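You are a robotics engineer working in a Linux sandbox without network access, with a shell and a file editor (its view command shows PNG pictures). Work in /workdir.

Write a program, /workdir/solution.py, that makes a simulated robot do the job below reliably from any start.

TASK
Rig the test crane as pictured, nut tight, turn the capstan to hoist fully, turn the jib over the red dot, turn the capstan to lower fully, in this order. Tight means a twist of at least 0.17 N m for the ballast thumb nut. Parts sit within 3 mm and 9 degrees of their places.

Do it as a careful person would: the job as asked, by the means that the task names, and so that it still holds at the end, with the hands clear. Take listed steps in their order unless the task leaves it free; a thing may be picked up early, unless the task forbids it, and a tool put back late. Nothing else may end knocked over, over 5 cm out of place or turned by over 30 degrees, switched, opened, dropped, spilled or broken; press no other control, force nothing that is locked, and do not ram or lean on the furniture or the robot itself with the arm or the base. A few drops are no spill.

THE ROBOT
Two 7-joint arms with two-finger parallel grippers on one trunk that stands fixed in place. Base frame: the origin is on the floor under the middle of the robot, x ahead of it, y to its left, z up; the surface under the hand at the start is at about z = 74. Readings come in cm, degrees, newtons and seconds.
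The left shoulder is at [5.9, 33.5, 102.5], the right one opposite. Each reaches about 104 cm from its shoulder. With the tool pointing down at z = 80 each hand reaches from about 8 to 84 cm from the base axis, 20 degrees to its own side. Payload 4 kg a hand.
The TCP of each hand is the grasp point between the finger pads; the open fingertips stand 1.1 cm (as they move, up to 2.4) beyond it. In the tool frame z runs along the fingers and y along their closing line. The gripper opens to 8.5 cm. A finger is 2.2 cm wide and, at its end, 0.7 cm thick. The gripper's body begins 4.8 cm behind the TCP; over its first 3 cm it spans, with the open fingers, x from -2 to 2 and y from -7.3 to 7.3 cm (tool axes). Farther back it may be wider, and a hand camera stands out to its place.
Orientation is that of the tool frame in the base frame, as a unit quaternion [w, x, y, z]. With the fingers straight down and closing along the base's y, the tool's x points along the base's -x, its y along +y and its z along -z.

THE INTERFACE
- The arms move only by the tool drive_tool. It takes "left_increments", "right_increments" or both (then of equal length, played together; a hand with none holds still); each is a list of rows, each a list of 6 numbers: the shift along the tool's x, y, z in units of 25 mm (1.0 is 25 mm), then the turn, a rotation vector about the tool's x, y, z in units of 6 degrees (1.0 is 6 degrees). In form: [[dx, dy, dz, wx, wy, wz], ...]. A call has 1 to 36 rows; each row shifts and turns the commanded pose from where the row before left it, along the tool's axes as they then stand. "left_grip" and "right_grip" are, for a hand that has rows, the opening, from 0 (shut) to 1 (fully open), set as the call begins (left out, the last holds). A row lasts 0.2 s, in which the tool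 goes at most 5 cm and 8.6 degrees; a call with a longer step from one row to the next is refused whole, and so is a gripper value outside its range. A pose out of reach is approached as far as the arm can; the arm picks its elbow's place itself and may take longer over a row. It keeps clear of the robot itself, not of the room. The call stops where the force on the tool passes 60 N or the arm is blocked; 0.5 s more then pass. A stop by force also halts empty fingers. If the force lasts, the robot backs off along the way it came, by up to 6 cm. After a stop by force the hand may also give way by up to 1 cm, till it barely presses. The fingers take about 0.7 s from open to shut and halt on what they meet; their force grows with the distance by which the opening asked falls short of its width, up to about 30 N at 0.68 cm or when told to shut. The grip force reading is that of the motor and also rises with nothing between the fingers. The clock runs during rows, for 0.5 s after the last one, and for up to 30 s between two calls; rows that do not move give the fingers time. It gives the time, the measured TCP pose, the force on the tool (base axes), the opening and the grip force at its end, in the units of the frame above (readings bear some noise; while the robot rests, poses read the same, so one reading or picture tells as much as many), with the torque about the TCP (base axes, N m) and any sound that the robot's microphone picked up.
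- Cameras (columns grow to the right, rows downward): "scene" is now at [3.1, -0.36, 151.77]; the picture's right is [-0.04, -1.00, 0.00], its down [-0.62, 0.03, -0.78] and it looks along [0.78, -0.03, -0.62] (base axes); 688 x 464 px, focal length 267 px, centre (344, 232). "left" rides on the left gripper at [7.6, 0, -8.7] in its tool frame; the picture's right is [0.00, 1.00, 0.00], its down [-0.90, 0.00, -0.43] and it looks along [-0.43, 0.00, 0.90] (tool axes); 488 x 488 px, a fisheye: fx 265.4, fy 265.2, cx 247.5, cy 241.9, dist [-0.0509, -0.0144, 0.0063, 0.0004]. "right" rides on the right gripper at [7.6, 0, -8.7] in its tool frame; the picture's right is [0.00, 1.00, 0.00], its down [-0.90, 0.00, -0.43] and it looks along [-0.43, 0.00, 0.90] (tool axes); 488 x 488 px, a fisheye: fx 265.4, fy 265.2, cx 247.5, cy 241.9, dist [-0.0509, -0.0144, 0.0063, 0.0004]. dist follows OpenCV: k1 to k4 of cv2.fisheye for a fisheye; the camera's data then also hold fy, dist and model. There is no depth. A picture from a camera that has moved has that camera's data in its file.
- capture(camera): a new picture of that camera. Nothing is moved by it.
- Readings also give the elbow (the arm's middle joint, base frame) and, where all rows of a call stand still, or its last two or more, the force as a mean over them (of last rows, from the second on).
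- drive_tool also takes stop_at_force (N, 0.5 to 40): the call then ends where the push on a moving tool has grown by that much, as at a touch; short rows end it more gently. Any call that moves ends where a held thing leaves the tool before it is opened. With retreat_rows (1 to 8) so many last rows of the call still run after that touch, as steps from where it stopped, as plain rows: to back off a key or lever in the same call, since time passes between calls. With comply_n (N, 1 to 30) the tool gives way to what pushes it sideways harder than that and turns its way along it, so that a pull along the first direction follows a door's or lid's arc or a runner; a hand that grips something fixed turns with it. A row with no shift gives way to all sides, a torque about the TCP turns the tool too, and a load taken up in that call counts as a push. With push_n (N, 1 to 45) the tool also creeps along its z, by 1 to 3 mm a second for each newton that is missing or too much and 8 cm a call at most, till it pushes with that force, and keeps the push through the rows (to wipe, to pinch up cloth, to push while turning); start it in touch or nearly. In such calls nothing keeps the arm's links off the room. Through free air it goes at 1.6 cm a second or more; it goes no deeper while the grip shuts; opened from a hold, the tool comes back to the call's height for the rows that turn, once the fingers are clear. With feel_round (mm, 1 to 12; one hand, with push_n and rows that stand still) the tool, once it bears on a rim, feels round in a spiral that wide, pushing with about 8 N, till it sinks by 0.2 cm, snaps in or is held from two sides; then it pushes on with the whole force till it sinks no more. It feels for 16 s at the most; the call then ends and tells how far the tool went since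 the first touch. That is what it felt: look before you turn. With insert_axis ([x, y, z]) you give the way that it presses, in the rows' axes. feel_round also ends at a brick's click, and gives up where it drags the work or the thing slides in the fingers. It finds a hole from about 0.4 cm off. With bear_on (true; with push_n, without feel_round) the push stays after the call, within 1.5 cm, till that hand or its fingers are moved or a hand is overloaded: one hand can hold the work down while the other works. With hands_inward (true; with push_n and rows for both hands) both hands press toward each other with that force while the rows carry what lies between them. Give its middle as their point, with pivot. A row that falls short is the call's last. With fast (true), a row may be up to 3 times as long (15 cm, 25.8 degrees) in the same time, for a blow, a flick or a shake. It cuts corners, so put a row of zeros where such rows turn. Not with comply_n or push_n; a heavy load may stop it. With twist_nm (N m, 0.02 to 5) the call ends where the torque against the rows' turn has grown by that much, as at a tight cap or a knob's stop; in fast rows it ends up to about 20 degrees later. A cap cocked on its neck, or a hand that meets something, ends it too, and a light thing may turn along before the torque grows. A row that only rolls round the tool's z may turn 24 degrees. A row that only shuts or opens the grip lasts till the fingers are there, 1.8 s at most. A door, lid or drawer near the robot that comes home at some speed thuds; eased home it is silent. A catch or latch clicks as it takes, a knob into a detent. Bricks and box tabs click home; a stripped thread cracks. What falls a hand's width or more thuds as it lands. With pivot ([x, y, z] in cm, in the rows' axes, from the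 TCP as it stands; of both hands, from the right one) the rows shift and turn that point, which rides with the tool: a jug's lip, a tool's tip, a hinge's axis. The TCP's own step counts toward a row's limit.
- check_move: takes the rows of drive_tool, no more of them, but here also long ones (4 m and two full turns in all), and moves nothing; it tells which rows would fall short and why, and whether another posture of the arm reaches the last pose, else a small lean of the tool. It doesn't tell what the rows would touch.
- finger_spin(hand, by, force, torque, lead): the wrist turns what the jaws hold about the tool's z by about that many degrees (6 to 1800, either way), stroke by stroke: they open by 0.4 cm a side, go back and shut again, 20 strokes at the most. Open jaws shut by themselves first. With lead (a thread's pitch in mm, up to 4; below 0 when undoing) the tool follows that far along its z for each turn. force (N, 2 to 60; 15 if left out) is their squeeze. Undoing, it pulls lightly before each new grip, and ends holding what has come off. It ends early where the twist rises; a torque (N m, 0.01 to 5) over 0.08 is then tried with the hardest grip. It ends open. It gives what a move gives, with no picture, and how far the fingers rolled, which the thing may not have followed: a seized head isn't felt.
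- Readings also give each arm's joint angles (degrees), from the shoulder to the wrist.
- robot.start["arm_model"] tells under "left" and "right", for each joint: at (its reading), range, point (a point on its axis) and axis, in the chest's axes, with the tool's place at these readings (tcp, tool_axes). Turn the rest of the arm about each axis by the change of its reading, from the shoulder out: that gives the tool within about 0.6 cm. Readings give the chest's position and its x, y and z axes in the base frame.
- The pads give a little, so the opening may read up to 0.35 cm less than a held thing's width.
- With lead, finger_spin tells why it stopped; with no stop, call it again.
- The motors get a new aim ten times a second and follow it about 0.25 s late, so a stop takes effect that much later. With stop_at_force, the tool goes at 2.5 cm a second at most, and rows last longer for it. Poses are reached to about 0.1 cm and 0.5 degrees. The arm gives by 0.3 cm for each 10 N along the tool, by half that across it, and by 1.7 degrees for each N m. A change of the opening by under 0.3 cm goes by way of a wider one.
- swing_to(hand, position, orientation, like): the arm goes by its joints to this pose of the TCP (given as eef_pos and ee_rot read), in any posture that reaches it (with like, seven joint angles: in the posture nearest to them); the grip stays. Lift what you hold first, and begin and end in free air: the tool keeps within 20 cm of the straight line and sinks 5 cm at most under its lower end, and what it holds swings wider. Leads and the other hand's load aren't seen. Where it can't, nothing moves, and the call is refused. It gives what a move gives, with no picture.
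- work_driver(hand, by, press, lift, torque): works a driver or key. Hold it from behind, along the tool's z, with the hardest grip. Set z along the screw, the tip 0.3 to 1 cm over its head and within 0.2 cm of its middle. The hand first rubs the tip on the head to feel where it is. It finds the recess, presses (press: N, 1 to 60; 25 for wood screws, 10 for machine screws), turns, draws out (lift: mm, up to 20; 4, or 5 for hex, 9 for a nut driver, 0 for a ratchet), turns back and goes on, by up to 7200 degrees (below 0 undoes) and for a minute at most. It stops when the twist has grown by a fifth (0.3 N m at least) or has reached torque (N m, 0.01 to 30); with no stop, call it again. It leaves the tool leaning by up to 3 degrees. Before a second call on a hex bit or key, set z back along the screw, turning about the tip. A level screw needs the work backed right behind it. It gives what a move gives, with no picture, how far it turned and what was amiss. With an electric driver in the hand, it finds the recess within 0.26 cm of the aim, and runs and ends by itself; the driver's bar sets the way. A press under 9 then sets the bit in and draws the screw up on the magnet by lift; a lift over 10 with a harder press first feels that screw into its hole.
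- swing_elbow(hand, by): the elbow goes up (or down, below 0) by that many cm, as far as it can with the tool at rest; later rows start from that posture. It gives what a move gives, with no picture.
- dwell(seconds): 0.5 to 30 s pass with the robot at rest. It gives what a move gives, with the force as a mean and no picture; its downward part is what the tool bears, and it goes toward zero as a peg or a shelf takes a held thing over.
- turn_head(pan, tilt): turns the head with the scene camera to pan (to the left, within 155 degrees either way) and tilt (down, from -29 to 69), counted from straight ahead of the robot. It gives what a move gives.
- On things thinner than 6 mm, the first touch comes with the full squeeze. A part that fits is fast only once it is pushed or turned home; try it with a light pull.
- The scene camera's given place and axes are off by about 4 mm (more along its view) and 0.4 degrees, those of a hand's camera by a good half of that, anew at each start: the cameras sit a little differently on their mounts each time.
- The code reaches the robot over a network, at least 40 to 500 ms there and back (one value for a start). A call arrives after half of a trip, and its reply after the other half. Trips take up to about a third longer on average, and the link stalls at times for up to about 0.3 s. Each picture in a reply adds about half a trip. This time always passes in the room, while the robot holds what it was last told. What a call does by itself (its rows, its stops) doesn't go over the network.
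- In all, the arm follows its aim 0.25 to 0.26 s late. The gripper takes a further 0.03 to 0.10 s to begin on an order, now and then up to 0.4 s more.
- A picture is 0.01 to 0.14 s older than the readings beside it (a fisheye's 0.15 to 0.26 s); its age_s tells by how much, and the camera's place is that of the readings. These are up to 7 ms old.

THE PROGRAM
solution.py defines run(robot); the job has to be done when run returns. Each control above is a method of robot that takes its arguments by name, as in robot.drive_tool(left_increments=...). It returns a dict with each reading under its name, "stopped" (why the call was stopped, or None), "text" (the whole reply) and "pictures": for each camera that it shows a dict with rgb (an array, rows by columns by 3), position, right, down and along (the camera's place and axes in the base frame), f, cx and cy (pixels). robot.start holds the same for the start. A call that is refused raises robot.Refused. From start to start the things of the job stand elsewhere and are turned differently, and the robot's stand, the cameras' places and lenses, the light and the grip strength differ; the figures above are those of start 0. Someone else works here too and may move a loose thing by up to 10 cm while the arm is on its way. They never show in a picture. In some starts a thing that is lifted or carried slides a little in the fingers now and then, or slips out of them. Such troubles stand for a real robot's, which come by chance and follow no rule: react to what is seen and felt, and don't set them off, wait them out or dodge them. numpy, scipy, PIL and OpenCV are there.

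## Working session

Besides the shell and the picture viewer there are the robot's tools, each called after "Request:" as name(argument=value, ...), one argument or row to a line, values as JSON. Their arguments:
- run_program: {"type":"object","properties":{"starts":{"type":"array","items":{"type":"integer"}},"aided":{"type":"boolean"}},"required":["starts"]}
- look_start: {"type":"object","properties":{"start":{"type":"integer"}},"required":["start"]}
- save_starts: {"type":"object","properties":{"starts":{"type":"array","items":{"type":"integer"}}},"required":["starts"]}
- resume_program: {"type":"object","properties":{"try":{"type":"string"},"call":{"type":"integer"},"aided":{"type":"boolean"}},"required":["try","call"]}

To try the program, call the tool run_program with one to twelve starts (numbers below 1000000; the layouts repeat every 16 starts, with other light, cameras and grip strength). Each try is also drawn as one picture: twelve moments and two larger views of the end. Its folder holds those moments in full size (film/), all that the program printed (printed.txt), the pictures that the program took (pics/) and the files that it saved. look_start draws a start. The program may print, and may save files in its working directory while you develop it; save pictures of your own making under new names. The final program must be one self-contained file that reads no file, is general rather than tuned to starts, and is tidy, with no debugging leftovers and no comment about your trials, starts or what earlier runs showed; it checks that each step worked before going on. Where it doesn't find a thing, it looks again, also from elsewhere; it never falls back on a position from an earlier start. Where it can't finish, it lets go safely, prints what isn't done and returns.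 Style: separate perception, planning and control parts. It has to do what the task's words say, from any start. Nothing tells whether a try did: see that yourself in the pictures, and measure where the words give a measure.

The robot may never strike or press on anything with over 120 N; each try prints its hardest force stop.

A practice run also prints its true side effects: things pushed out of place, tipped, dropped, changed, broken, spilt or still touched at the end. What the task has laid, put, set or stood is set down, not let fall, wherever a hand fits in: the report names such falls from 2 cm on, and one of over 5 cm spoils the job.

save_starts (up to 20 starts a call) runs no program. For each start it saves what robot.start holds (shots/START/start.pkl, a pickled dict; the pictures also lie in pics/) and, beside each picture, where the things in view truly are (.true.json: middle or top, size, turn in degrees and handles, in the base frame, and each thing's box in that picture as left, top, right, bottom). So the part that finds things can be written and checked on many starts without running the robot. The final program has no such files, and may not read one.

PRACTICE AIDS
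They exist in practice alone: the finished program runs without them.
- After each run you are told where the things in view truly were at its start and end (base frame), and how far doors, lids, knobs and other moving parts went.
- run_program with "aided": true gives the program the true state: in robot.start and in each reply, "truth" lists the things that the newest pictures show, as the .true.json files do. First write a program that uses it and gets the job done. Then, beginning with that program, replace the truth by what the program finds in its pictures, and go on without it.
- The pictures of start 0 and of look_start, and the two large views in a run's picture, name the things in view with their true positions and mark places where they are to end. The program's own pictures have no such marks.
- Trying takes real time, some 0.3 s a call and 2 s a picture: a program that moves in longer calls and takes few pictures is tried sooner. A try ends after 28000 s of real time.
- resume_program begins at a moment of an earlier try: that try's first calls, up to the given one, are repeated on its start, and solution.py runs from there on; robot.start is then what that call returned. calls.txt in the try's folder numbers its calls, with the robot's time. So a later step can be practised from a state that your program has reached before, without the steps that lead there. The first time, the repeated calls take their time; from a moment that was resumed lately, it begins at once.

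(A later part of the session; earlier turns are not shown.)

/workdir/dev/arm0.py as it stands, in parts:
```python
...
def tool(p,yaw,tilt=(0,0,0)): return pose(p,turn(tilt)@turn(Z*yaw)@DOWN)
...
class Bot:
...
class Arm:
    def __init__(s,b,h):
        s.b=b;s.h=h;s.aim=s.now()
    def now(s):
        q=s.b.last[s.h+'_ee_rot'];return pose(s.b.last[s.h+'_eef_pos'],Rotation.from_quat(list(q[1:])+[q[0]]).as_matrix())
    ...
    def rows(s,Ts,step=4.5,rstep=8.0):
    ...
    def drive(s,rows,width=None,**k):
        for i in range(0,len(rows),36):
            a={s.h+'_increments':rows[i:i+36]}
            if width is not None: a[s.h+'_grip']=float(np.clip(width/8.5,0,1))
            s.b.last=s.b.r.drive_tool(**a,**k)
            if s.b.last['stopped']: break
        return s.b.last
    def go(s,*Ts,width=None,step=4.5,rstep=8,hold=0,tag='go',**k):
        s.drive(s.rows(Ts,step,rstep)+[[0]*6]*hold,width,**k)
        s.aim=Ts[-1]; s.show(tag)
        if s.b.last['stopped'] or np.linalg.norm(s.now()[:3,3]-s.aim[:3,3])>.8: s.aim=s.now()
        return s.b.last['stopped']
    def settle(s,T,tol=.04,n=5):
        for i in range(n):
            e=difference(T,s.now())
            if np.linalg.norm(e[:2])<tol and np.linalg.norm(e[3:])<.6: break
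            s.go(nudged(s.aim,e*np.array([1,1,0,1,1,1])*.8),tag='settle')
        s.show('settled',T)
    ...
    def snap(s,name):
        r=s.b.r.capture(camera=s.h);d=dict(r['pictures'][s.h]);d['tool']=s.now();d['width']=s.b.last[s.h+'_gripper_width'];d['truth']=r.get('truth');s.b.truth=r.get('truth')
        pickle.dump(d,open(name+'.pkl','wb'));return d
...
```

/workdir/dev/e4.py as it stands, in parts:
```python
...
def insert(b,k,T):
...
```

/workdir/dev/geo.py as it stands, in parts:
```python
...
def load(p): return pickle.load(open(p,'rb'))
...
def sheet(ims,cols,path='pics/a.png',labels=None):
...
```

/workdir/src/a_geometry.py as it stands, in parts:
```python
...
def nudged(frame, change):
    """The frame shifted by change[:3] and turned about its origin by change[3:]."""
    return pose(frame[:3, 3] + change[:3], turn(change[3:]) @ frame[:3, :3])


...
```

```bash
cd /workdir; cut -c1-420 runs/006_start0/printed.txt | head -90
```

```text
4.5 r go [ 46.02 -23.96 103.99] err [0.02, 0.04, -0.01, 0.33, 0.09, 0.02] F [0.2, -0.1, -0.2] M [0.0, -0.01, -0.06] w 8.5 j7 13.9 
10.4 l go [70.23 23.13 84.13] err [-0.07, 0.03, -0.06, -0.03, 0.23, 0.1] F [0.8, 0.7, 0.2] M [0.0, -0.03, -0.05] w 5.25 j7 -12.4 
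11.9 l go [70.41 23.08 77.29] err [0.11, -0.02, 0.1, -0.01, 0.11, -0.03] F [-0.6, -0.1, 0.4] M [-0.01, -0.02, 0.01] w 5.25 j7 -11.7 
13.2 l grip [70.36 23.12 77.25] err [0.06, 0.02, 0.06, 0.1, 0.13, 0.1] F [-0.8, 0.5, 0.7] M [0.06, -0.05, 0.04] w 2.99 j7 -11.7 
14.2 l go [70.41 23.02 82.2 ] err [0.11, -0.08, 0.01, -0.01, 0.11, -0.03] F [-0.5, 0.0, -1.9] M [-0.01, 0.0, 0.0] w 2.99 j7 -12.6 
17.1 l go [42.39 -5.22 79.65] err [-0.11, -0.22, 0.06, -0.0, 0.11, 0.23] F [-0.7, -0.8, -2.2] M [0.0, -0.07, -0.01] w 2.99 j7 -32.9 
19.6 l go [42.44 -4.99 76.62] err [-0.06, 0.01, 0.63, -0.11, 0.11, 0.23] F [-0.3, 0.1, 0.2] M [0.03, 0.02, 0.0] w 2.99 j7 -30.7 stopped in row 9 (left hand): the force on the tool changed by as much as was asked; the commanded pose now lies on the row's line, as far along as the tool got
20.7 l grip [42.44 -4.99 76.62] err [0.0, 0.0, 0.0, 0.0, 0.0, 0.0] F [-0.1, 0.5, -1.0] M [-0.02, -0.01, -0.01] w 4.83 j7 -30.7 
23.5 l go [47.9  27.83 94.98] err [-0.1, -0.17, -0.02, -0.23, 0.11, 0.0] F [-0.6, -0.1, -0.2] M [-0.02, -0.01, 0.0] w 4.83 j7 3.7 
26.2 r go [42.42 -4.93 80.75] err [-0.08, 0.07, 0.16, 0.34, 0.11, 0.23] F [0.4, 0.0, 0.0] M [0.02, 0.01, 0.0] w 5.23 j7 -44.2 
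   truth {'name': 'ballast slab', 'centre': [42.4, -5.0, 74.6], 'yaw': -90.0, 'tilt': 0}
27.8 r go [42.27 -4.88 76.69] err [-0.13, 0.12, 0.1, 0.34, 0.11, 0.23] F [0.1, -0.2, -0.1] M [0.0, 0.03, 0.0] w 5.22 j7 -44.9 
28.6 r settle [42.48 -4.94 76.81] err [-0.02, 0.16, 0.22, 0.16, 0.21, 0.41] F [-0.3, 0.0, 0.1] M [-0.03, -0.02, -0.02] w 5.25 j7 -45.0 
29.5 r settle [42.35 -4.96 76.77] err [-0.09, 0.18, 0.18, -0.04, 0.3, 0.02] F [0.1, -0.5, 0.8] M [0.04, 0.01, 0.04] w 5.25 j7 -45.5 
30.4 r settle [42.44 -4.94 76.72] err [-0.04, 0.24, 0.13, 0.23, -0.07, 0.21] F [-0.6, 0.9, 1.2] M [-0.05, 0.01, 0.0] w 5.25 j7 -45.2 
31.3 r settle [42.42 -5.03 76.7 ] err [-0.03, 0.19, 0.11, 0.41, -0.34, 0.3] F [-0.3, -0.8, 0.6] M [0.01, 0.0, -0.01] w 5.25 j7 -45.1 
31.3 r settled [42.42 -5.03 76.7 ] err [0.02, -0.03, 0.11, 0.23, -0.34, 0.11] F [-0.3, -0.8, 0.6] M [0.01, 0.0, -0.01] w 5.25 j7 -45.1 
32.5 r grip [42.37 -5.06 76.72] err [-0.08, 0.16, 0.13, 0.3, 0.23, 0.3] F [-0.5, -0.1, -0.4] M [0.03, 0.02, -0.03] w 3.0 j7 -44.8 
34.0 r go [42.42 -4.92 90.85] err [0.02, 0.08, 0.26, 0.11, 0.34, 0.11] F [-0.1, -0.7, -1.8] M [0.01, -0.04, 0.0] w 3.0 j7 -42.2 
36.4 r go [62.37 -8.36 88.43] err [-0.13, 0.14, 0.23, 0.11, 0.23, -0.0] F [-0.6, -0.3, -1.4] M [-0.01, 0.02, 0.05] w 3.0 j7 -27.5 
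37.5 r settle [62.46 -8.46 88.43] err [-0.14, 0.15, 0.23, 0.32, -0.16, 0.12] F [-0.6, 0.1, -2.6] M [-0.03, -0.01, 0.01] w 3.0 j7 -27.5 
38.4 r settle [62.59 -8.47 88.29] err [-0.05, 0.17, 0.09, 0.5, 0.14, 0.21] F [1.4, -0.1, -2.4] M [-0.01, 0.02, -0.01] w 3.0 j7 -27.3 
39.3 r settle [62.58 -8.45 88.38] err [0.02, 0.22, 0.18, 0.57, 0.32, 0.3] F [-0.5, -0.2, -1.0] M [0.03, 0.01, 0.0] w 3.0 j7 -27.3 
40.2 r settle [62.45 -8.52 88.36] err [-0.05, 0.19, 0.16, 0.2, -0.07, 0.39] F [-0.5, 0.8, -1.5] M [0.0, 0.01, -0.01] w 3.0 j7 -27.7 
41.0 r settle [62.48 -8.59 88.26] err [-0.06, 0.1, 0.06, 0.51, 0.23, 0.48] F [0.2, 0.1, -1.9] M [0.03, 0.03, 0.0] w 3.0 j7 -27.2 
41.0 r settled [62.48 -8.59 88.26] err [-0.02, -0.09, 4.86, 0.23, 0.23, 0.11] F [0.2, 0.1, -1.9] M [0.03, 0.03, 0.0] w 3.0 j7 -27.2 
   truth {'name': 'ballast slab', 'centre': [62.4, -8.6, 86.1], 'yaw': -90.0, 'tilt': 0}
46.1 r go [62.56 -8.54 83.4 ] err [0.02, 0.15, 0.4, 0.39, 0.23, 0.48] F [-0.6, 1.3, 1.1] M [-0.02, -0.01, 0.02] w 3.0 j7 -27.5 stopped in row 18 (right hand): the force on the tool changed by as much as was asked; the commanded pose now lies on the row's line, as far along as the tool got
46.1 r vs target [62.56 -8.54 83.4 ] err [0.06, -0.04, 0.0, 0.11, 0.23, 0.11] F [-0.6, 1.3, 1.1] M [-0.02, -0.01, 0.02] w 3.0 j7 -27.5 stopped in row 18 (right hand): the force on the tool changed by as much as was asked; the commanded pose now lies on the row's line, as far along as the tool got
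47.2 r grip [62.57 -8.54 83.4 ] err [0.01, 0.0, 0.0, 0.0, 0.0, 0.0] F [-0.1, 0.5, -1.7] M [0.01, 0.01, 0.01] w 4.24 j7 -27.5 
48.7 r go [62.55 -8.7  90.79] err [-0.01, -0.16, -0.01, 0.0, 0.0, 0.0] F [0.5, 0.7, -0.2] M [0.0, 0.02, 0.0] w 4.24 j7 -26.7 
   truth {'name': 'ballast slab', 'centre': [62.5, -8.5, 81.3], 'yaw': -90.0, 'tilt': 0}
50.9 r go [ 47.89 -24.01  95.81] err [-0.11, -0.01, -0.19, -0.02, -0.36, -0.2] F [0.2, 0.8, 0.3] M [0.04, 0.0, 0.0] w 4.24 j7 10.8 
53.0 l go [61.23 22.54 84.05] err [-0.17, -0.16, -0.14, -0.22, 0.43, -0.02] F [0.3, -0.1, -0.3] M [0.02, 0.0, 0.03] w 5.24 j7 32.2 
54.5 l go [61.2  22.59 77.2 ] err [-0.2, -0.11, 0.01, -0.18, 0.18, -0.02] F [0.0, -1.0, -0.1] M [-0.01, 0.05, -0.01] w 5.24 j7 33.0 
55.8 l grip [61.12 22.54 77.21] err [-0.28, -0.16, 0.02, -0.11, 0.03, -0.02] F [0.5, 0.1, 1.2] M [0.02, -0.04, -0.05] w 3.02 j7 32.9 
56.8 l go [61.06 22.66 82.1 ] err [-0.34, -0.04, -0.09, -0.11, 0.03, -0.02] F [0.2, -0.1, -1.9] M [0.0, -0.01, -0.01] w 3.02 j7 33.0 
59.4 l go [42.46 -5.26 79.69] err [-0.04, -0.26, 0.1, 0.11, -0.11, -0.11] F [1.2, 0.5, -2.2] M [-0.04, 0.05, -0.03] w 3.02 j7 -29.2 
62.0 l go [42.4  -5.14 76.59] err [-0.1, -0.14, 0.6, -0.11, -0.0, -0.23] F [0.2, 1.3, -0.5] M [-0.02, 0.01, 0.0] w 3.02 j7 -28.0 stopped in row 9 (left hand): the force on the tool changed by as much as was asked; the commanded pose now lies on the row's line, as far along as the tool got
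63.1 l grip [42.4  -5.14 76.58] err [0.0, 0.0, -0.01, -0.0, -0.0, -0.11] F [0.7, 1.1, 0.6] M [-0.01, -0.01, 0.0] w 4.82 j7 -28.0 
65.8 l go [47.81 28.14 94.92] err [-0.19, 0.14, -0.08, -0.23, 0.0, -0.11] F [0.0, -1.4, -0.9] M [0.04, -0.02, 0.0] w 4.82 j7 6.3 
68.2 r go [42.64 -5.01 80.43] err [0.14, -0.01, -0.16, -0.23, -0.23, -0.34] F [0.0, 1.2, -0.4] M [0.0, -0.03, 0.02] w 5.27 j7 -45.8 
   truth {'name': 'ballast slab', 'centre': [42.5, -5.2, 74.6], 'yaw': -90.0, 'tilt': 0}
69.8 r go [42.65 -5.27 76.4 ] err [0.15, -0.07, -0.19, -0.23, -0.23, -0.34] F [-0.1, 1.1, 0.3] M [0.0, -0.04, 0.02] w 5.27 j7 -46.2 
70.7 r settle [42.47 -5.14 76.43] err [0.09, 0.0, -0.16, 0.05, -0.07, -0.16] F [-0.7, 0.3, 0.2] M [-0.02, -0.05, 0.0] w 5.27 j7 -45.6 
71.5 r settle [42.51 -5.15 76.47] err [0.11, 0.04, -0.12, 0.23, -0.09, -0.07] F [0.2, -0.2, -0.7] M [0.01, 0.02, 0.01] w 5.27 j7 -45.6 
72.4 r settle [42.51 -5.15 76.47] err [0.11, 0.08, -0.12, 0.41, -0.09, 0.02] F [1.0, -0.4, -0.9] M [0.03, 0.0, 0.01] w 5.27 j7 -45.6 
73.3 r settle [42.51 -5.14 76.47] err [0.12, 0.13, -0.12, 0.02, 0.02, -0.34] F [-0.5, -1.2, -0.2] M [0.0, 0.0, 0.0] w 5.27 j7 -46.3 
74.2 r settle [42.5  -5.27 76.45] err [0.12, 0.05, -0.14, -0.25, 0.11, -0.16] F [0.6, 0.2, -0.2] M [-0.01, 0.0, -0.03] w 5.27 j7 -45.9 
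74.2 r settled [42.5  -5.27 76.45] err [0.0, -0.07, -0.14, -0.34, 0.11, 0.11] F [0.6, 0.2, -0.2] M [-0.01, 0.0, -0.03] w 5.27 j7 -45.9 
76.0 r grip [42.51 -5.3  76.48] err [0.13, 0.02, -0.11, 0.09, -0.0, -0.27] F [0.4, 0.8, -0.2] M [-0.01, 0.01, 0.02] w 3.0 j7 -45.7 
78.4 r go [42.56 -5.12 90.54] err [0.06, 0.08, -0.05, 0.23, -0.11, -0.46] F [0.3, -0.2, -0.9] M [0.01, -0.01, -0.01] w 0.0 j7 -43.0 stopped in row 4 (right hand): the held thing left the tool; the commanded pose is now the measured one
80.7 r go [62.48 -8.35 87.8 ] err [-0.02, 0.15, -0.16, 0.11, 0.0, 0.11] F [0.9, 0.2, -0.1] M [-0.01, 0.0, -0.02] w 0.0 j7 -27.1 
81.6 r settle [62.42 -8.54 88.  ] err [-0.1, 0.08, 0.04, 0.32, -0.11, 0.21] F [0.1, -1.2, 0.8] M [0.01, -0.03, 0.0] w 0.0 j7 -26.9 
82.5 r settle [62.52 -8.55 87.92] err [-0.06, 0.04, -0.04, -0.18, -0.09, 0.3] F [0.0, -0.5, 0.1] M [0.04, -0.01, 0.04] w 0.0 j7 -27.1 
83.4 r settle [62.56 -8.45 88.05] err [-0.0, 0.1, 0.09, 0.14, -0.09, -0.18] F [-0.4, 0.4, -0.9] M [0.02, -0.01, -0.03] w 0.0 j7 -27.4 
84.2 r settle [62.54 -8.49 88.05] err [0.02, 0.1, 0.09, 0.32, -0.21, 0.02] F [-1.0, 0.4, 0.8] M [-0.01, -0.01, -0.01] w 0.0 j7 -26.9 
85.1 r settle [62.48 -8.55 88.04] err [-0.0, 0.05, 0.08, -0.07, -0.18, 0.11] F [0.0, 0.4, -1.0] M [0.01, 0.01, -0.01] w 0.0 j7 -27.2 
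85.1 r settled [62.48 -8.55 88.04] err [-0.02, -0.05, 3.68, -0.34, -0.0, 0.11] F [0.0, 0.4, -1.0] M [0.01, 0.01, -0.01] w 0.0 j7 -27.2 
   truth {'name': 'ballast slab', 'centre': [62.5, -8.5, 81.3], 'yaw': -90.0, 'tilt': 0}
87.0 r go [62.39 -8.65 87.48] err [-0.09, -0.05, 3.52, -0.18, -0.18, 0.12] F [-0.7, -0.1, -0.1] M [0.01, 0.01, 0.02] w 0.0 j7 -27.2 stopped in row 5 (right hand): the force on the tool changed by as much as was asked; the commanded pose now lies on the row's line, as far along as the tool got
87.0 r vs target [62.39 -8.65 87.48] err [-0.11, -0.15, 3.12, -0.46, -0.0, 0.11] F [-0.7, -0.1, -0.1] M [0.01, 0.01, 0.02] w 0.0 j7 -27.2 stopped in row 5 (right hand): the force on the tool changed by as much as was asked; the commanded pose now lies on the row's line, as far along as the tool got
   truth {'name': 'ballast slab', 'centre': [62.5, -8.5, 81.3], 'yaw': -90.0, 'tilt': 0}
104.6 r push 12 {'feel_round': 3} [62.18 -8.72 87.5 ] err [-0.21, -0.07, 0.02, 0.46, -0.46, 0.0] F [-0.1, 1.1, 8.8] M [0.03, -0.03, -0.01] w 0.0 j7 -27.0 the right tool went since the first touch: [-0.22, -0.12, 0.0]
104.6 r vs target [62.18 -8.72 87.5 ] err [-0.32, -0.22, 3.14, 0.0, -0.46, 0.11] F [-0.1, 1.1, 8.8] M [0.03, -0.03, -0.01] w 0.0 j7 -27.0 the right tool went since the first touch: [-0.22, -0.12, 0.0]
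105.9 r go [62.16 -8.84 87.49] err [-0.02, -0.12, 3.53, 0.11, 0.11, 0.0] F [-1.0, -0.2, 0.6] M [0.04, 0.0, -0.01] w 0.0 j7 -26.9 stopped in row 3 (right hand): the force on the tool changed by as much as was asked; the commanded pose now lies on the row's line, as far along as the tool got
105.9 r vs target [62.16 -8.84 87.49] err [-0.34, -0.34, 3.13, 0.11, -0.34, 0.11] F [-1.0, -0.2, 0.6] M [0.04, 0.0, -0.01] w 0.0 j7 -26.9 stopped in row 3 (right hand): the force on the tool changed by as much as was asked; the commanded pose now lies on the row's line, as far along as the tool got
   truth {'name': 'ballast slab', 'centre': [62.3, -8.5, 81.3], 'yaw': -89.0, 'tilt': 0}
113.5 r push 12 {'feel_round': 3} [61.91 -9.7  86.88] err [-0.25, -0.86, -0.61, -0.11, 0.0, -0.23] F [0.8, 0.7, 1.0] M [-0.03, 0.01, -0.03] w 0.0 j7 -26.5 the right tool went since the first touch: [-0.16, -0.8, -0.58]|stopped in row 3 (right hand): it sank and bears again, or is held from two sides; the commanded pose is now the measured one
113.5 r vs target [61.91 -9.7  86.88] err [-0.59, -1.2, 2.52, 0.0, -0.34, -0.11] F [0.8, 0.7, 1.0] M [-0.03, 0.01, -0.03] w 0.0 j7 -26.5 the right tool went since the first touch: [-0.16, -0.8, -0.58]|stopped in row 3 (right hand): it sank and bears again, or is held from two sides; the commanded pose is now the measured one
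114.8 r go [62.01 -9.69 86.86] err [0.1, 0.01, 2.9, 0.0, 0.0, 0.0] F [-0.2, -0.5, -0.1] M [0.0, 0.01, 0.02] w 0.0 j7 -26.4 stopped in row 3 (right hand): the force on the tool changed by as much as was asked; the commanded pose now lies on the row's line, as far along as the tool got
114.8 r vs target [62.01 -9.69 86.86] err [-0.49, -1.19, 2.5, 0.0, -0.34, -0.11] F [-0.2, -0.5, -0.1] M [0.0, 0.01, 0.02] w 0.0 j7 -26.4 stopped in row 3 (right hand): the force on the tool changed by as much as was asked; the commanded pose now lies on the row's line, as far along as the tool got
   truth {'name': 'ballast slab', 'centre': [62.5, -8.5, 81.3], 'yaw': -90.0, 'tilt': 0}
122.0 r push 12 {'feel_round': 3} [ 62.12 -10.18  84.28] err [0.11, -0.49, -2.58, -0.11, 0.57, -0.0] F [0.2, -0.2, 0.2] M [-0.03, 0.0, 0.03] w 0.0 j7 -25.9 the right tool went since the first touch: [0.05, -0.49, -2.59]|stopped in row 3 (right hand): it sank and bears again, or is held from two sides; the commanded pose is now the measured one
122.0 r vs target [ 62.12 -10.18  84.28] err [-0.38, -1.68, -0.08, -0.11, 0.23, -0.11] F [0.2, -0.2, 0.2] M [-0.03, 0.0, 0.03] w 0.0 j7 -25.9 the right tool went since the first touch: [0.05, -0.49, -2.59]|stopped in row 3 (right hand): it sank and bears again, or is held from two sides; the commanded pose is now the measured one
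123.5 r grip [ 62.15 -11.56  84.32] err [0.03, -1.38, 0.04, -0.23, 0.11, -0.69] F [-5.9, -16.4, 4.9] M [0.15, -0.08, 0.07] w 3.94 j7 -25.5 
124.8 r go [ 62.09 -10.06  90.48] err [-0.03, 0.12, 0.0, -0.23, -0.34, 0.12] F [-0.6, 0.0, 0.8] M [-0.02, -0.01, -0.02] w 4.22 j7 -25.6 
   truth {'name': 'ballast slab', 'centre': [62.5, -7.8, 81.3], 'yaw': -90.0, 'tilt': 0}
127.1 r go [ 48.13 -24.01  95.86] err [0.13, -0.01, -0.14, 0.06, -0.22, -0.2] F [-0.8, 1.1, 0.4] M [-0.04, 0.01, 0.01] w 4.22 j7 11.5 
129.7 l go [78.68 13.35 84.1 ] err [0.1, 0.05, -0.21, 0.19, 0.04, -0.2] F [0.1, 0.7, -0.4] M [-0.01, 0.05, 0.01] w 5.26 j7 34.6 
131.2 l go [78.54 13.31 77.22] err [-0.04, 0.01, -0.09, 0.08, 0.08, -0.1] F [0.7, -0.2, 0.4] M [0.0, 0.07, 0.02] w 5.26 j7 35.0 
132.5 l grip [78.52 13.4  77.29] err [-0.06, 0.1, -0.02, 0.08, -0.18, 0.01] F [-0.5, 2.4, 2.2] M [0.01, 0.02, 0.02] w 3.22 j7 35.1 
133.6 l go [78.42 13.23 82.24] err [-0.16, -0.07, -0.07, -0.01, -0.13, -0.11] F [-0.1, -0.8, -2.3] M [-0.06, 0.0, 0.02] w 3.16 j7 34.6 
137.9 l go [42.85 -4.53 79.59] err [-0.2, -0.12, -0.12, -0.12, 0.05, -0.11] F [0.4, -0.1, -1.2] M [0.01, -0.01, -0.02] w 3.16 j7 140.7 
139.9 l go [42.86 -4.35 78.  ] err [-0.19, 0.06, 1.89, 0.0, 0.17, -0.02] F [-0.5, 0.7, -0.7] M [0.01, 0.01, 0.02] w 3.16 j7 140.9 stopped in row 6 (left hand): the force on the tool changed by as much as was asked; the commanded pose now lies on the row's line, as far along as the tool got
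140.9 l grip [42.87 -4.34 77.96] err [0.01, 0.01, -0.04, 0.0, 0.0, 0.0] F [0.4, 0.5, -0.2] M [-0.03, -0.02, -0.03] w 4.86 j7 140.9 
144.4 l go [47.93 28.14 94.99] err [-0.07, 0.14, -0.01, 0.0, -0.23, 0.0] F [0.7, -0.8, -0.1] M [0.02, -0.01, 0.03] w 4.86 j7 161.7 
146.9 r go [42.81 -5.09 80.49] err [0.31, -0.09, -0.15, 0.0, 0.0, -0.34] F [0.3, -0.2, -0.4] M [0.0, -0.01, 0.01] w 5.24 j7 -44.2 
   truth {'name': 'ballast slab', 'centre': [42.0, -4.3, 75.5], 'yaw': -86.0, 'tilt': 21}
148.4 r go [42.34 -4.35 77.19] err [0.34, -0.05, 0.55, -0.68, -0.14, -0.56] F [-1.7, -2.8, 14.2] M [-0.46, 0.1, -0.08] w 5.33 j7 -43.3 
```

```bash
cd /workdir; sed -n '91,135p' runs/006_start0/printed.txt | grep -v settle | sed 's/; the commanded.*//; s/ M \[[^]]*\]//' | cut -c1-200; python3 -c "
import sys;sys.path.insert(0,'dev')
from geo import *
L=lambda n:load(f'runs/006_start0/{n}.pkl')
sheet([L(n)['rgb'][60:420,64:424] for n in ['L0_over','L0_held','R0_held','R0_hover','R0_done','R1_held','L2_held','R3_over','R3_held','R3_hover']],5)
"
```

```text
154.1 r grip [41.88 -4.48 77.52] err [0.07, 0.05, 0.32, 0.13, -0.62, -0.05] F [1.4, -3.9, 20.5] w 3.19 j7 -43.1 
155.4 r go [41.64 -4.58 89.92] err [-0.36, -0.28, -0.72, 0.8, 0.14, 0.13] F [0.4, -0.2, -0.3] w 3.19 j7 -39.2 
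157.7 r go [62.56 -8.47 88.97] err [0.06, 0.03, -0.03, 0.23, 0.0, -0.34] F [0.0, 0.1, -2.0] w 3.19 j7 -27.6 
   truth {'name': 'ballast slab', 'centre': [62.2, -8.5, 87.1], 'yaw': -95.0, 'tilt': 25}
162.6 r go [62.59 -8.26 87.87] err [0.14, 0.34, 1.67, 0.32, -0.21, -0.14] F [-0.1, 1.5, -0.1] w 3.19 j7 -27.7 stopped in row 7 (right hand): the force on the tool changed by as much as was asked
162.6 r vs target [62.59 -8.26 87.87] err [0.09, 0.24, 1.27, 0.23, -0.11, -0.23] F [-0.1, 1.5, -0.1] w 3.19 j7 -27.7 stopped in row 7 (right hand): the force on the tool changed by as much as was aske
   truth {'name': 'ballast slab', 'centre': [62.3, -8.3, 86.0], 'yaw': -94.0, 'tilt': 24}
180.2 r push 12 {'feel_round': 3} [62.44 -8.68 87.95] err [-0.15, -0.42, 0.08, 1.37, -0.23, 0.34] F [-1.7, 7.9, 8.0] w 3.19 j7 -26.2 the right tool went since the first touch: [-0.13, -0.37, 0.06]
180.2 r vs target [62.44 -8.68 87.95] err [-0.06, -0.18, 1.35, 1.6, -0.34, 0.11] F [-1.7, 7.9, 8.0] w 3.19 j7 -26.2 the right tool went since the first touch: [-0.13, -0.37, 0.06]
181.4 r go [62.44 -8.77 87.8 ] err [0.0, -0.09, 1.6, 0.0, 0.0, 0.0] F [0.1, 0.3, -1.6] w 3.19 j7 -26.2 stopped in row 3 (right hand): the force on the tool changed by as much as was asked
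181.4 r vs target [62.44 -8.77 87.8 ] err [-0.06, -0.27, 1.2, 1.6, -0.34, 0.11] F [0.1, 0.3, -1.6] w 3.19 j7 -26.2 stopped in row 3 (right hand): the force on the tool changed by as much as was asked
   truth {'name': 'ballast slab', 'centre': [62.1, -8.7, 86.1], 'yaw': -93.0, 'tilt': 19}
190.0 r push 12 {'feel_round': 3} [62.67 -9.76 87.33] err [0.23, -0.99, -0.47, 1.03, 0.11, 0.35] F [-1.9, -1.8, 9.4] w 3.19 j7 -24.3 the right tool went since the first touch: [0.18, -1.09, -0.31]
190.0 r vs target [62.67 -9.76 87.33] err [0.17, -1.26, 0.73, 2.64, -0.23, 0.46] F [-1.9, -1.8, 9.4] w 3.19 j7 -24.3 the right tool went since the first touch: [0.18, -1.09, -0.31]
191.2 r go [62.68 -9.73 87.34] err [0.01, 0.03, 1.14, 0.12, -0.11, -0.12] F [-1.1, -1.8, 1.2] w 3.19 j7 -24.3 stopped in row 3 (right hand): the force on the tool changed by as much as was asked
191.2 r vs target [62.68 -9.73 87.34] err [0.18, -1.23, 0.74, 2.75, -0.34, 0.34] F [-1.1, -1.8, 1.2] w 3.19 j7 -24.3 stopped in row 3 (right hand): the force on the tool changed by as much as was aske
   truth {'name': 'ballast slab', 'centre': [62.6, -7.8, 81.3], 'yaw': -91.0, 'tilt': 0}
208.7 r push 12 {'feel_round': 3} [62.58 -9.52 87.34] err [-0.1, 0.21, 0.0, 0.0, 0.01, -0.46] F [-1.4, 0.8, 6.4] w 3.19 j7 -24.6 the right tool went since the first touch: [-0.02, 0.13, -0.01]
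208.7 r vs target [62.58 -9.52 87.34] err [0.08, -1.02, 0.74, 2.75, -0.34, -0.11] F [-1.4, 0.8, 6.4] w 3.19 j7 -24.6 the right tool went since the first touch: [-0.02, 0.13, -0.01]
210.8 r grip [62.59 -9.52 87.34] err [0.01, 0.0, 0.0, 0.0, 0.0, 0.0] F [-0.4, 0.2, -1.1] w 4.19 j7 -24.6 
212.1 r go [62.58 -9.73 91.97] err [0.0, -0.21, -0.37, -0.23, 0.32, 1.04] F [1.3, 0.0, 0.0] w 4.19 j7 -23.4 
   truth {'name': 'ballast slab', 'centre': [62.2, -10.3, 82.0], 'yaw': -91.0, 'tilt': 31}
214.2 r go [ 48.14 -24.51  95.65] err [0.14, -0.51, -0.35, -0.31, 0.27, 1.21] F [0.2, -0.2, 0.1] w 4.19 j7 12.9 
218.2 l go [54.66 16.73 84.43] err [-0.04, 0.23, 0.09, 0.16, -0.32, 0.16] F [-0.1, 0.5, -0.1] w 4.64 j7 69.2 
219.9 l go [54.74 16.7  77.25] err [0.04, 0.2, -0.09, 0.16, -0.32, 0.16] F [-0.2, 0.0, 0.0] w 4.64 j7 69.7 
221.2 l grip [54.73 16.73 77.22] err [0.03, 0.23, -0.12, 0.16, -0.32, 0.16] F [0.4, 0.0, 0.0] w 2.35 j7 69.7 
222.3 l go [54.55 16.71 82.31] err [-0.15, 0.21, -0.03, 0.16, -0.32, 0.16] F [0.9, -0.2, -0.5] w 2.35 j7 69.6 
224.4 l go [42.43 -4.78 79.58] err [-0.07, 0.22, -0.16, 0.24, -0.41, 0.16] F [1.1, 0.8, 0.5] w 2.35 j7 43.3 
226.4 l go [42.37 -4.77 77.83] err [-0.13, 0.23, 1.69, 0.08, -0.24, 0.08] F [0.2, 0.1, 0.8] w 2.35 j7 43.3 stopped in row 7 (left hand): the force on the tool changed by as much as was asked
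227.5 l grip [42.37 -4.77 77.82] err [0.0, 0.0, -0.01, 0.0, 0.0, 0.0] F [0.6, -0.6, 0.3] w 4.24 j7 43.3 
231.0 l go [48.12 27.96 95.14] err [0.12, -0.04, 0.14, -0.08, -0.08, -0.08] F [0.4, 0.6, 0.1] w 4.24 j7 84.0 
234.1 r go [42.16 -5.87 80.44] err [-0.34, -0.87, -0.3, -0.24, 0.41, 0.97] F [0.1, -0.2, -0.7] w 4.61 j7 32.0 
   truth {'name': 'ballast thumb nut', 'centre': [42.4, -5.0, 75.9], 'yaw': -47.0, 'tilt': 0}
235.4 r go [42.62 -5.04 77.27] err [0.22, -0.04, 0.53, -0.49, -0.16, -0.0] F [-0.5, -5.8, 15.2] w 4.77 j7 28.9 
```

View /workdir/pics/a.png

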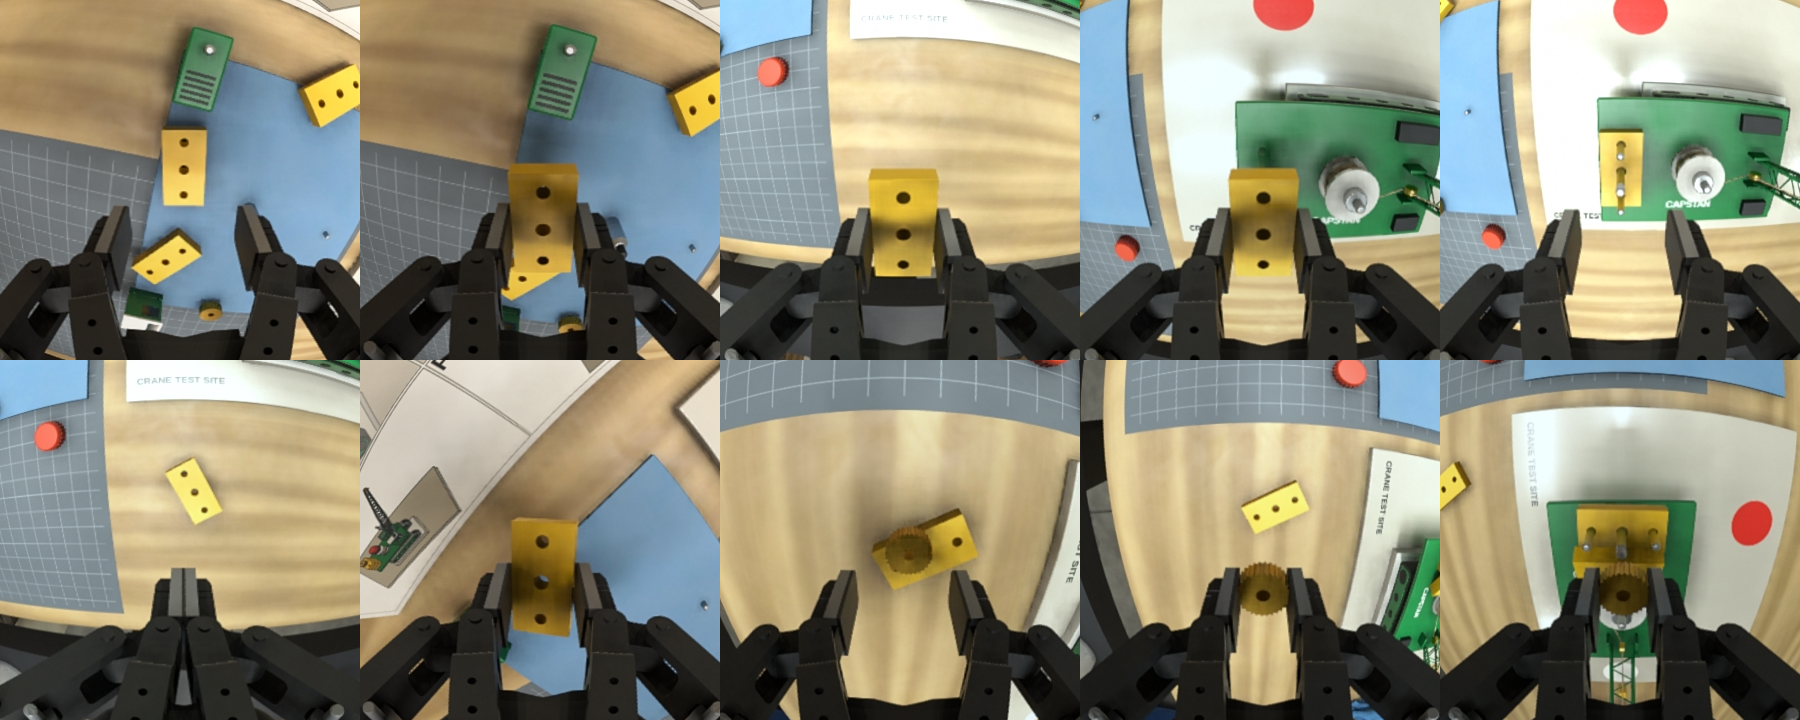

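```bash
cd /workdir; python3 - <<'E'
s=open('dev/arm0.py').read()
s=s.replace("        s.drive(s.rows(Ts,step,rstep)","        s.aim=s.now()\n        s.drive(s.rows(Ts,step,rstep)")
s=s.replace("s.go(nudged(s.aim,e*","s.go(nudged(s.now(),e*")
s+='''
def both(b,TL,TR):
    L,R=b.arms['left'],b.arms['right'];L.aim=L.now();R.aim=R.now()
    a,c=L.rows(TL),R.rows(TR);n=max(len(a),len(c));a+=[[0]*6]*(n-len(a));c+=[[0]*6]*(n-len(c))
    b.last=b.r.drive_tool(left_increments=a,right_increments=c)
'''
open('dev/arm0.py','w').write(s)
E
cat > dev/e5.py <<'E'
def run(robot):
    b=Bot(robot);L,R=b.arms['left'],b.arms['right']
    t=b.truth['things'] if isinstance(b.truth,dict) else b.truth
    px,py,_=[x for x in t if x['name']=='jib'][0]['pivot']
    l,r=L.now(),R.now();l[2,3]=max(l[2,3],106);r[2,3]=max(r[2,3],106)
    both(b,[l,tool((34,44,104),25)],[r,tool((34,-42,104),-25)])
    b.last=robot.turn_head(pan=0,tilt=48)
    s=robot.capture(camera='scene');d=dict(s['pictures']['scene']);d['truth']=s['truth'];pickle.dump(d,open('scene.pkl','wb'))
    R.go(tool((px-14,py+4,100),-10),tool((px-9,py+6,91),-10,Y*-15));R.snap('c0')
    R.go(tool((px-3,py+9,91),-50));R.snap('c1')
    R.go(tool((px,py+3,89),-90));R.snap('c2')
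    R.go(tool((px+2,py+5.5,91),-170));R.snap('c3')
    R.go(tool((px-10,py+6,96),-150),tool((38,-32,96),-120))
    k=0
    for x,y,p in[(-9,44,0),(-9,27,0),(2,20,-10),(10,28,-22),(10,44,-22),(2,40,-5)]:
        L.go(tool((px+x,py+y,91),5,Y*p));L.snap('s%d'%k);k+=1
E
cat src/a_geometry.py dev/arm0.py dev/e5.py > solution.py
```

```text
(no output)
```

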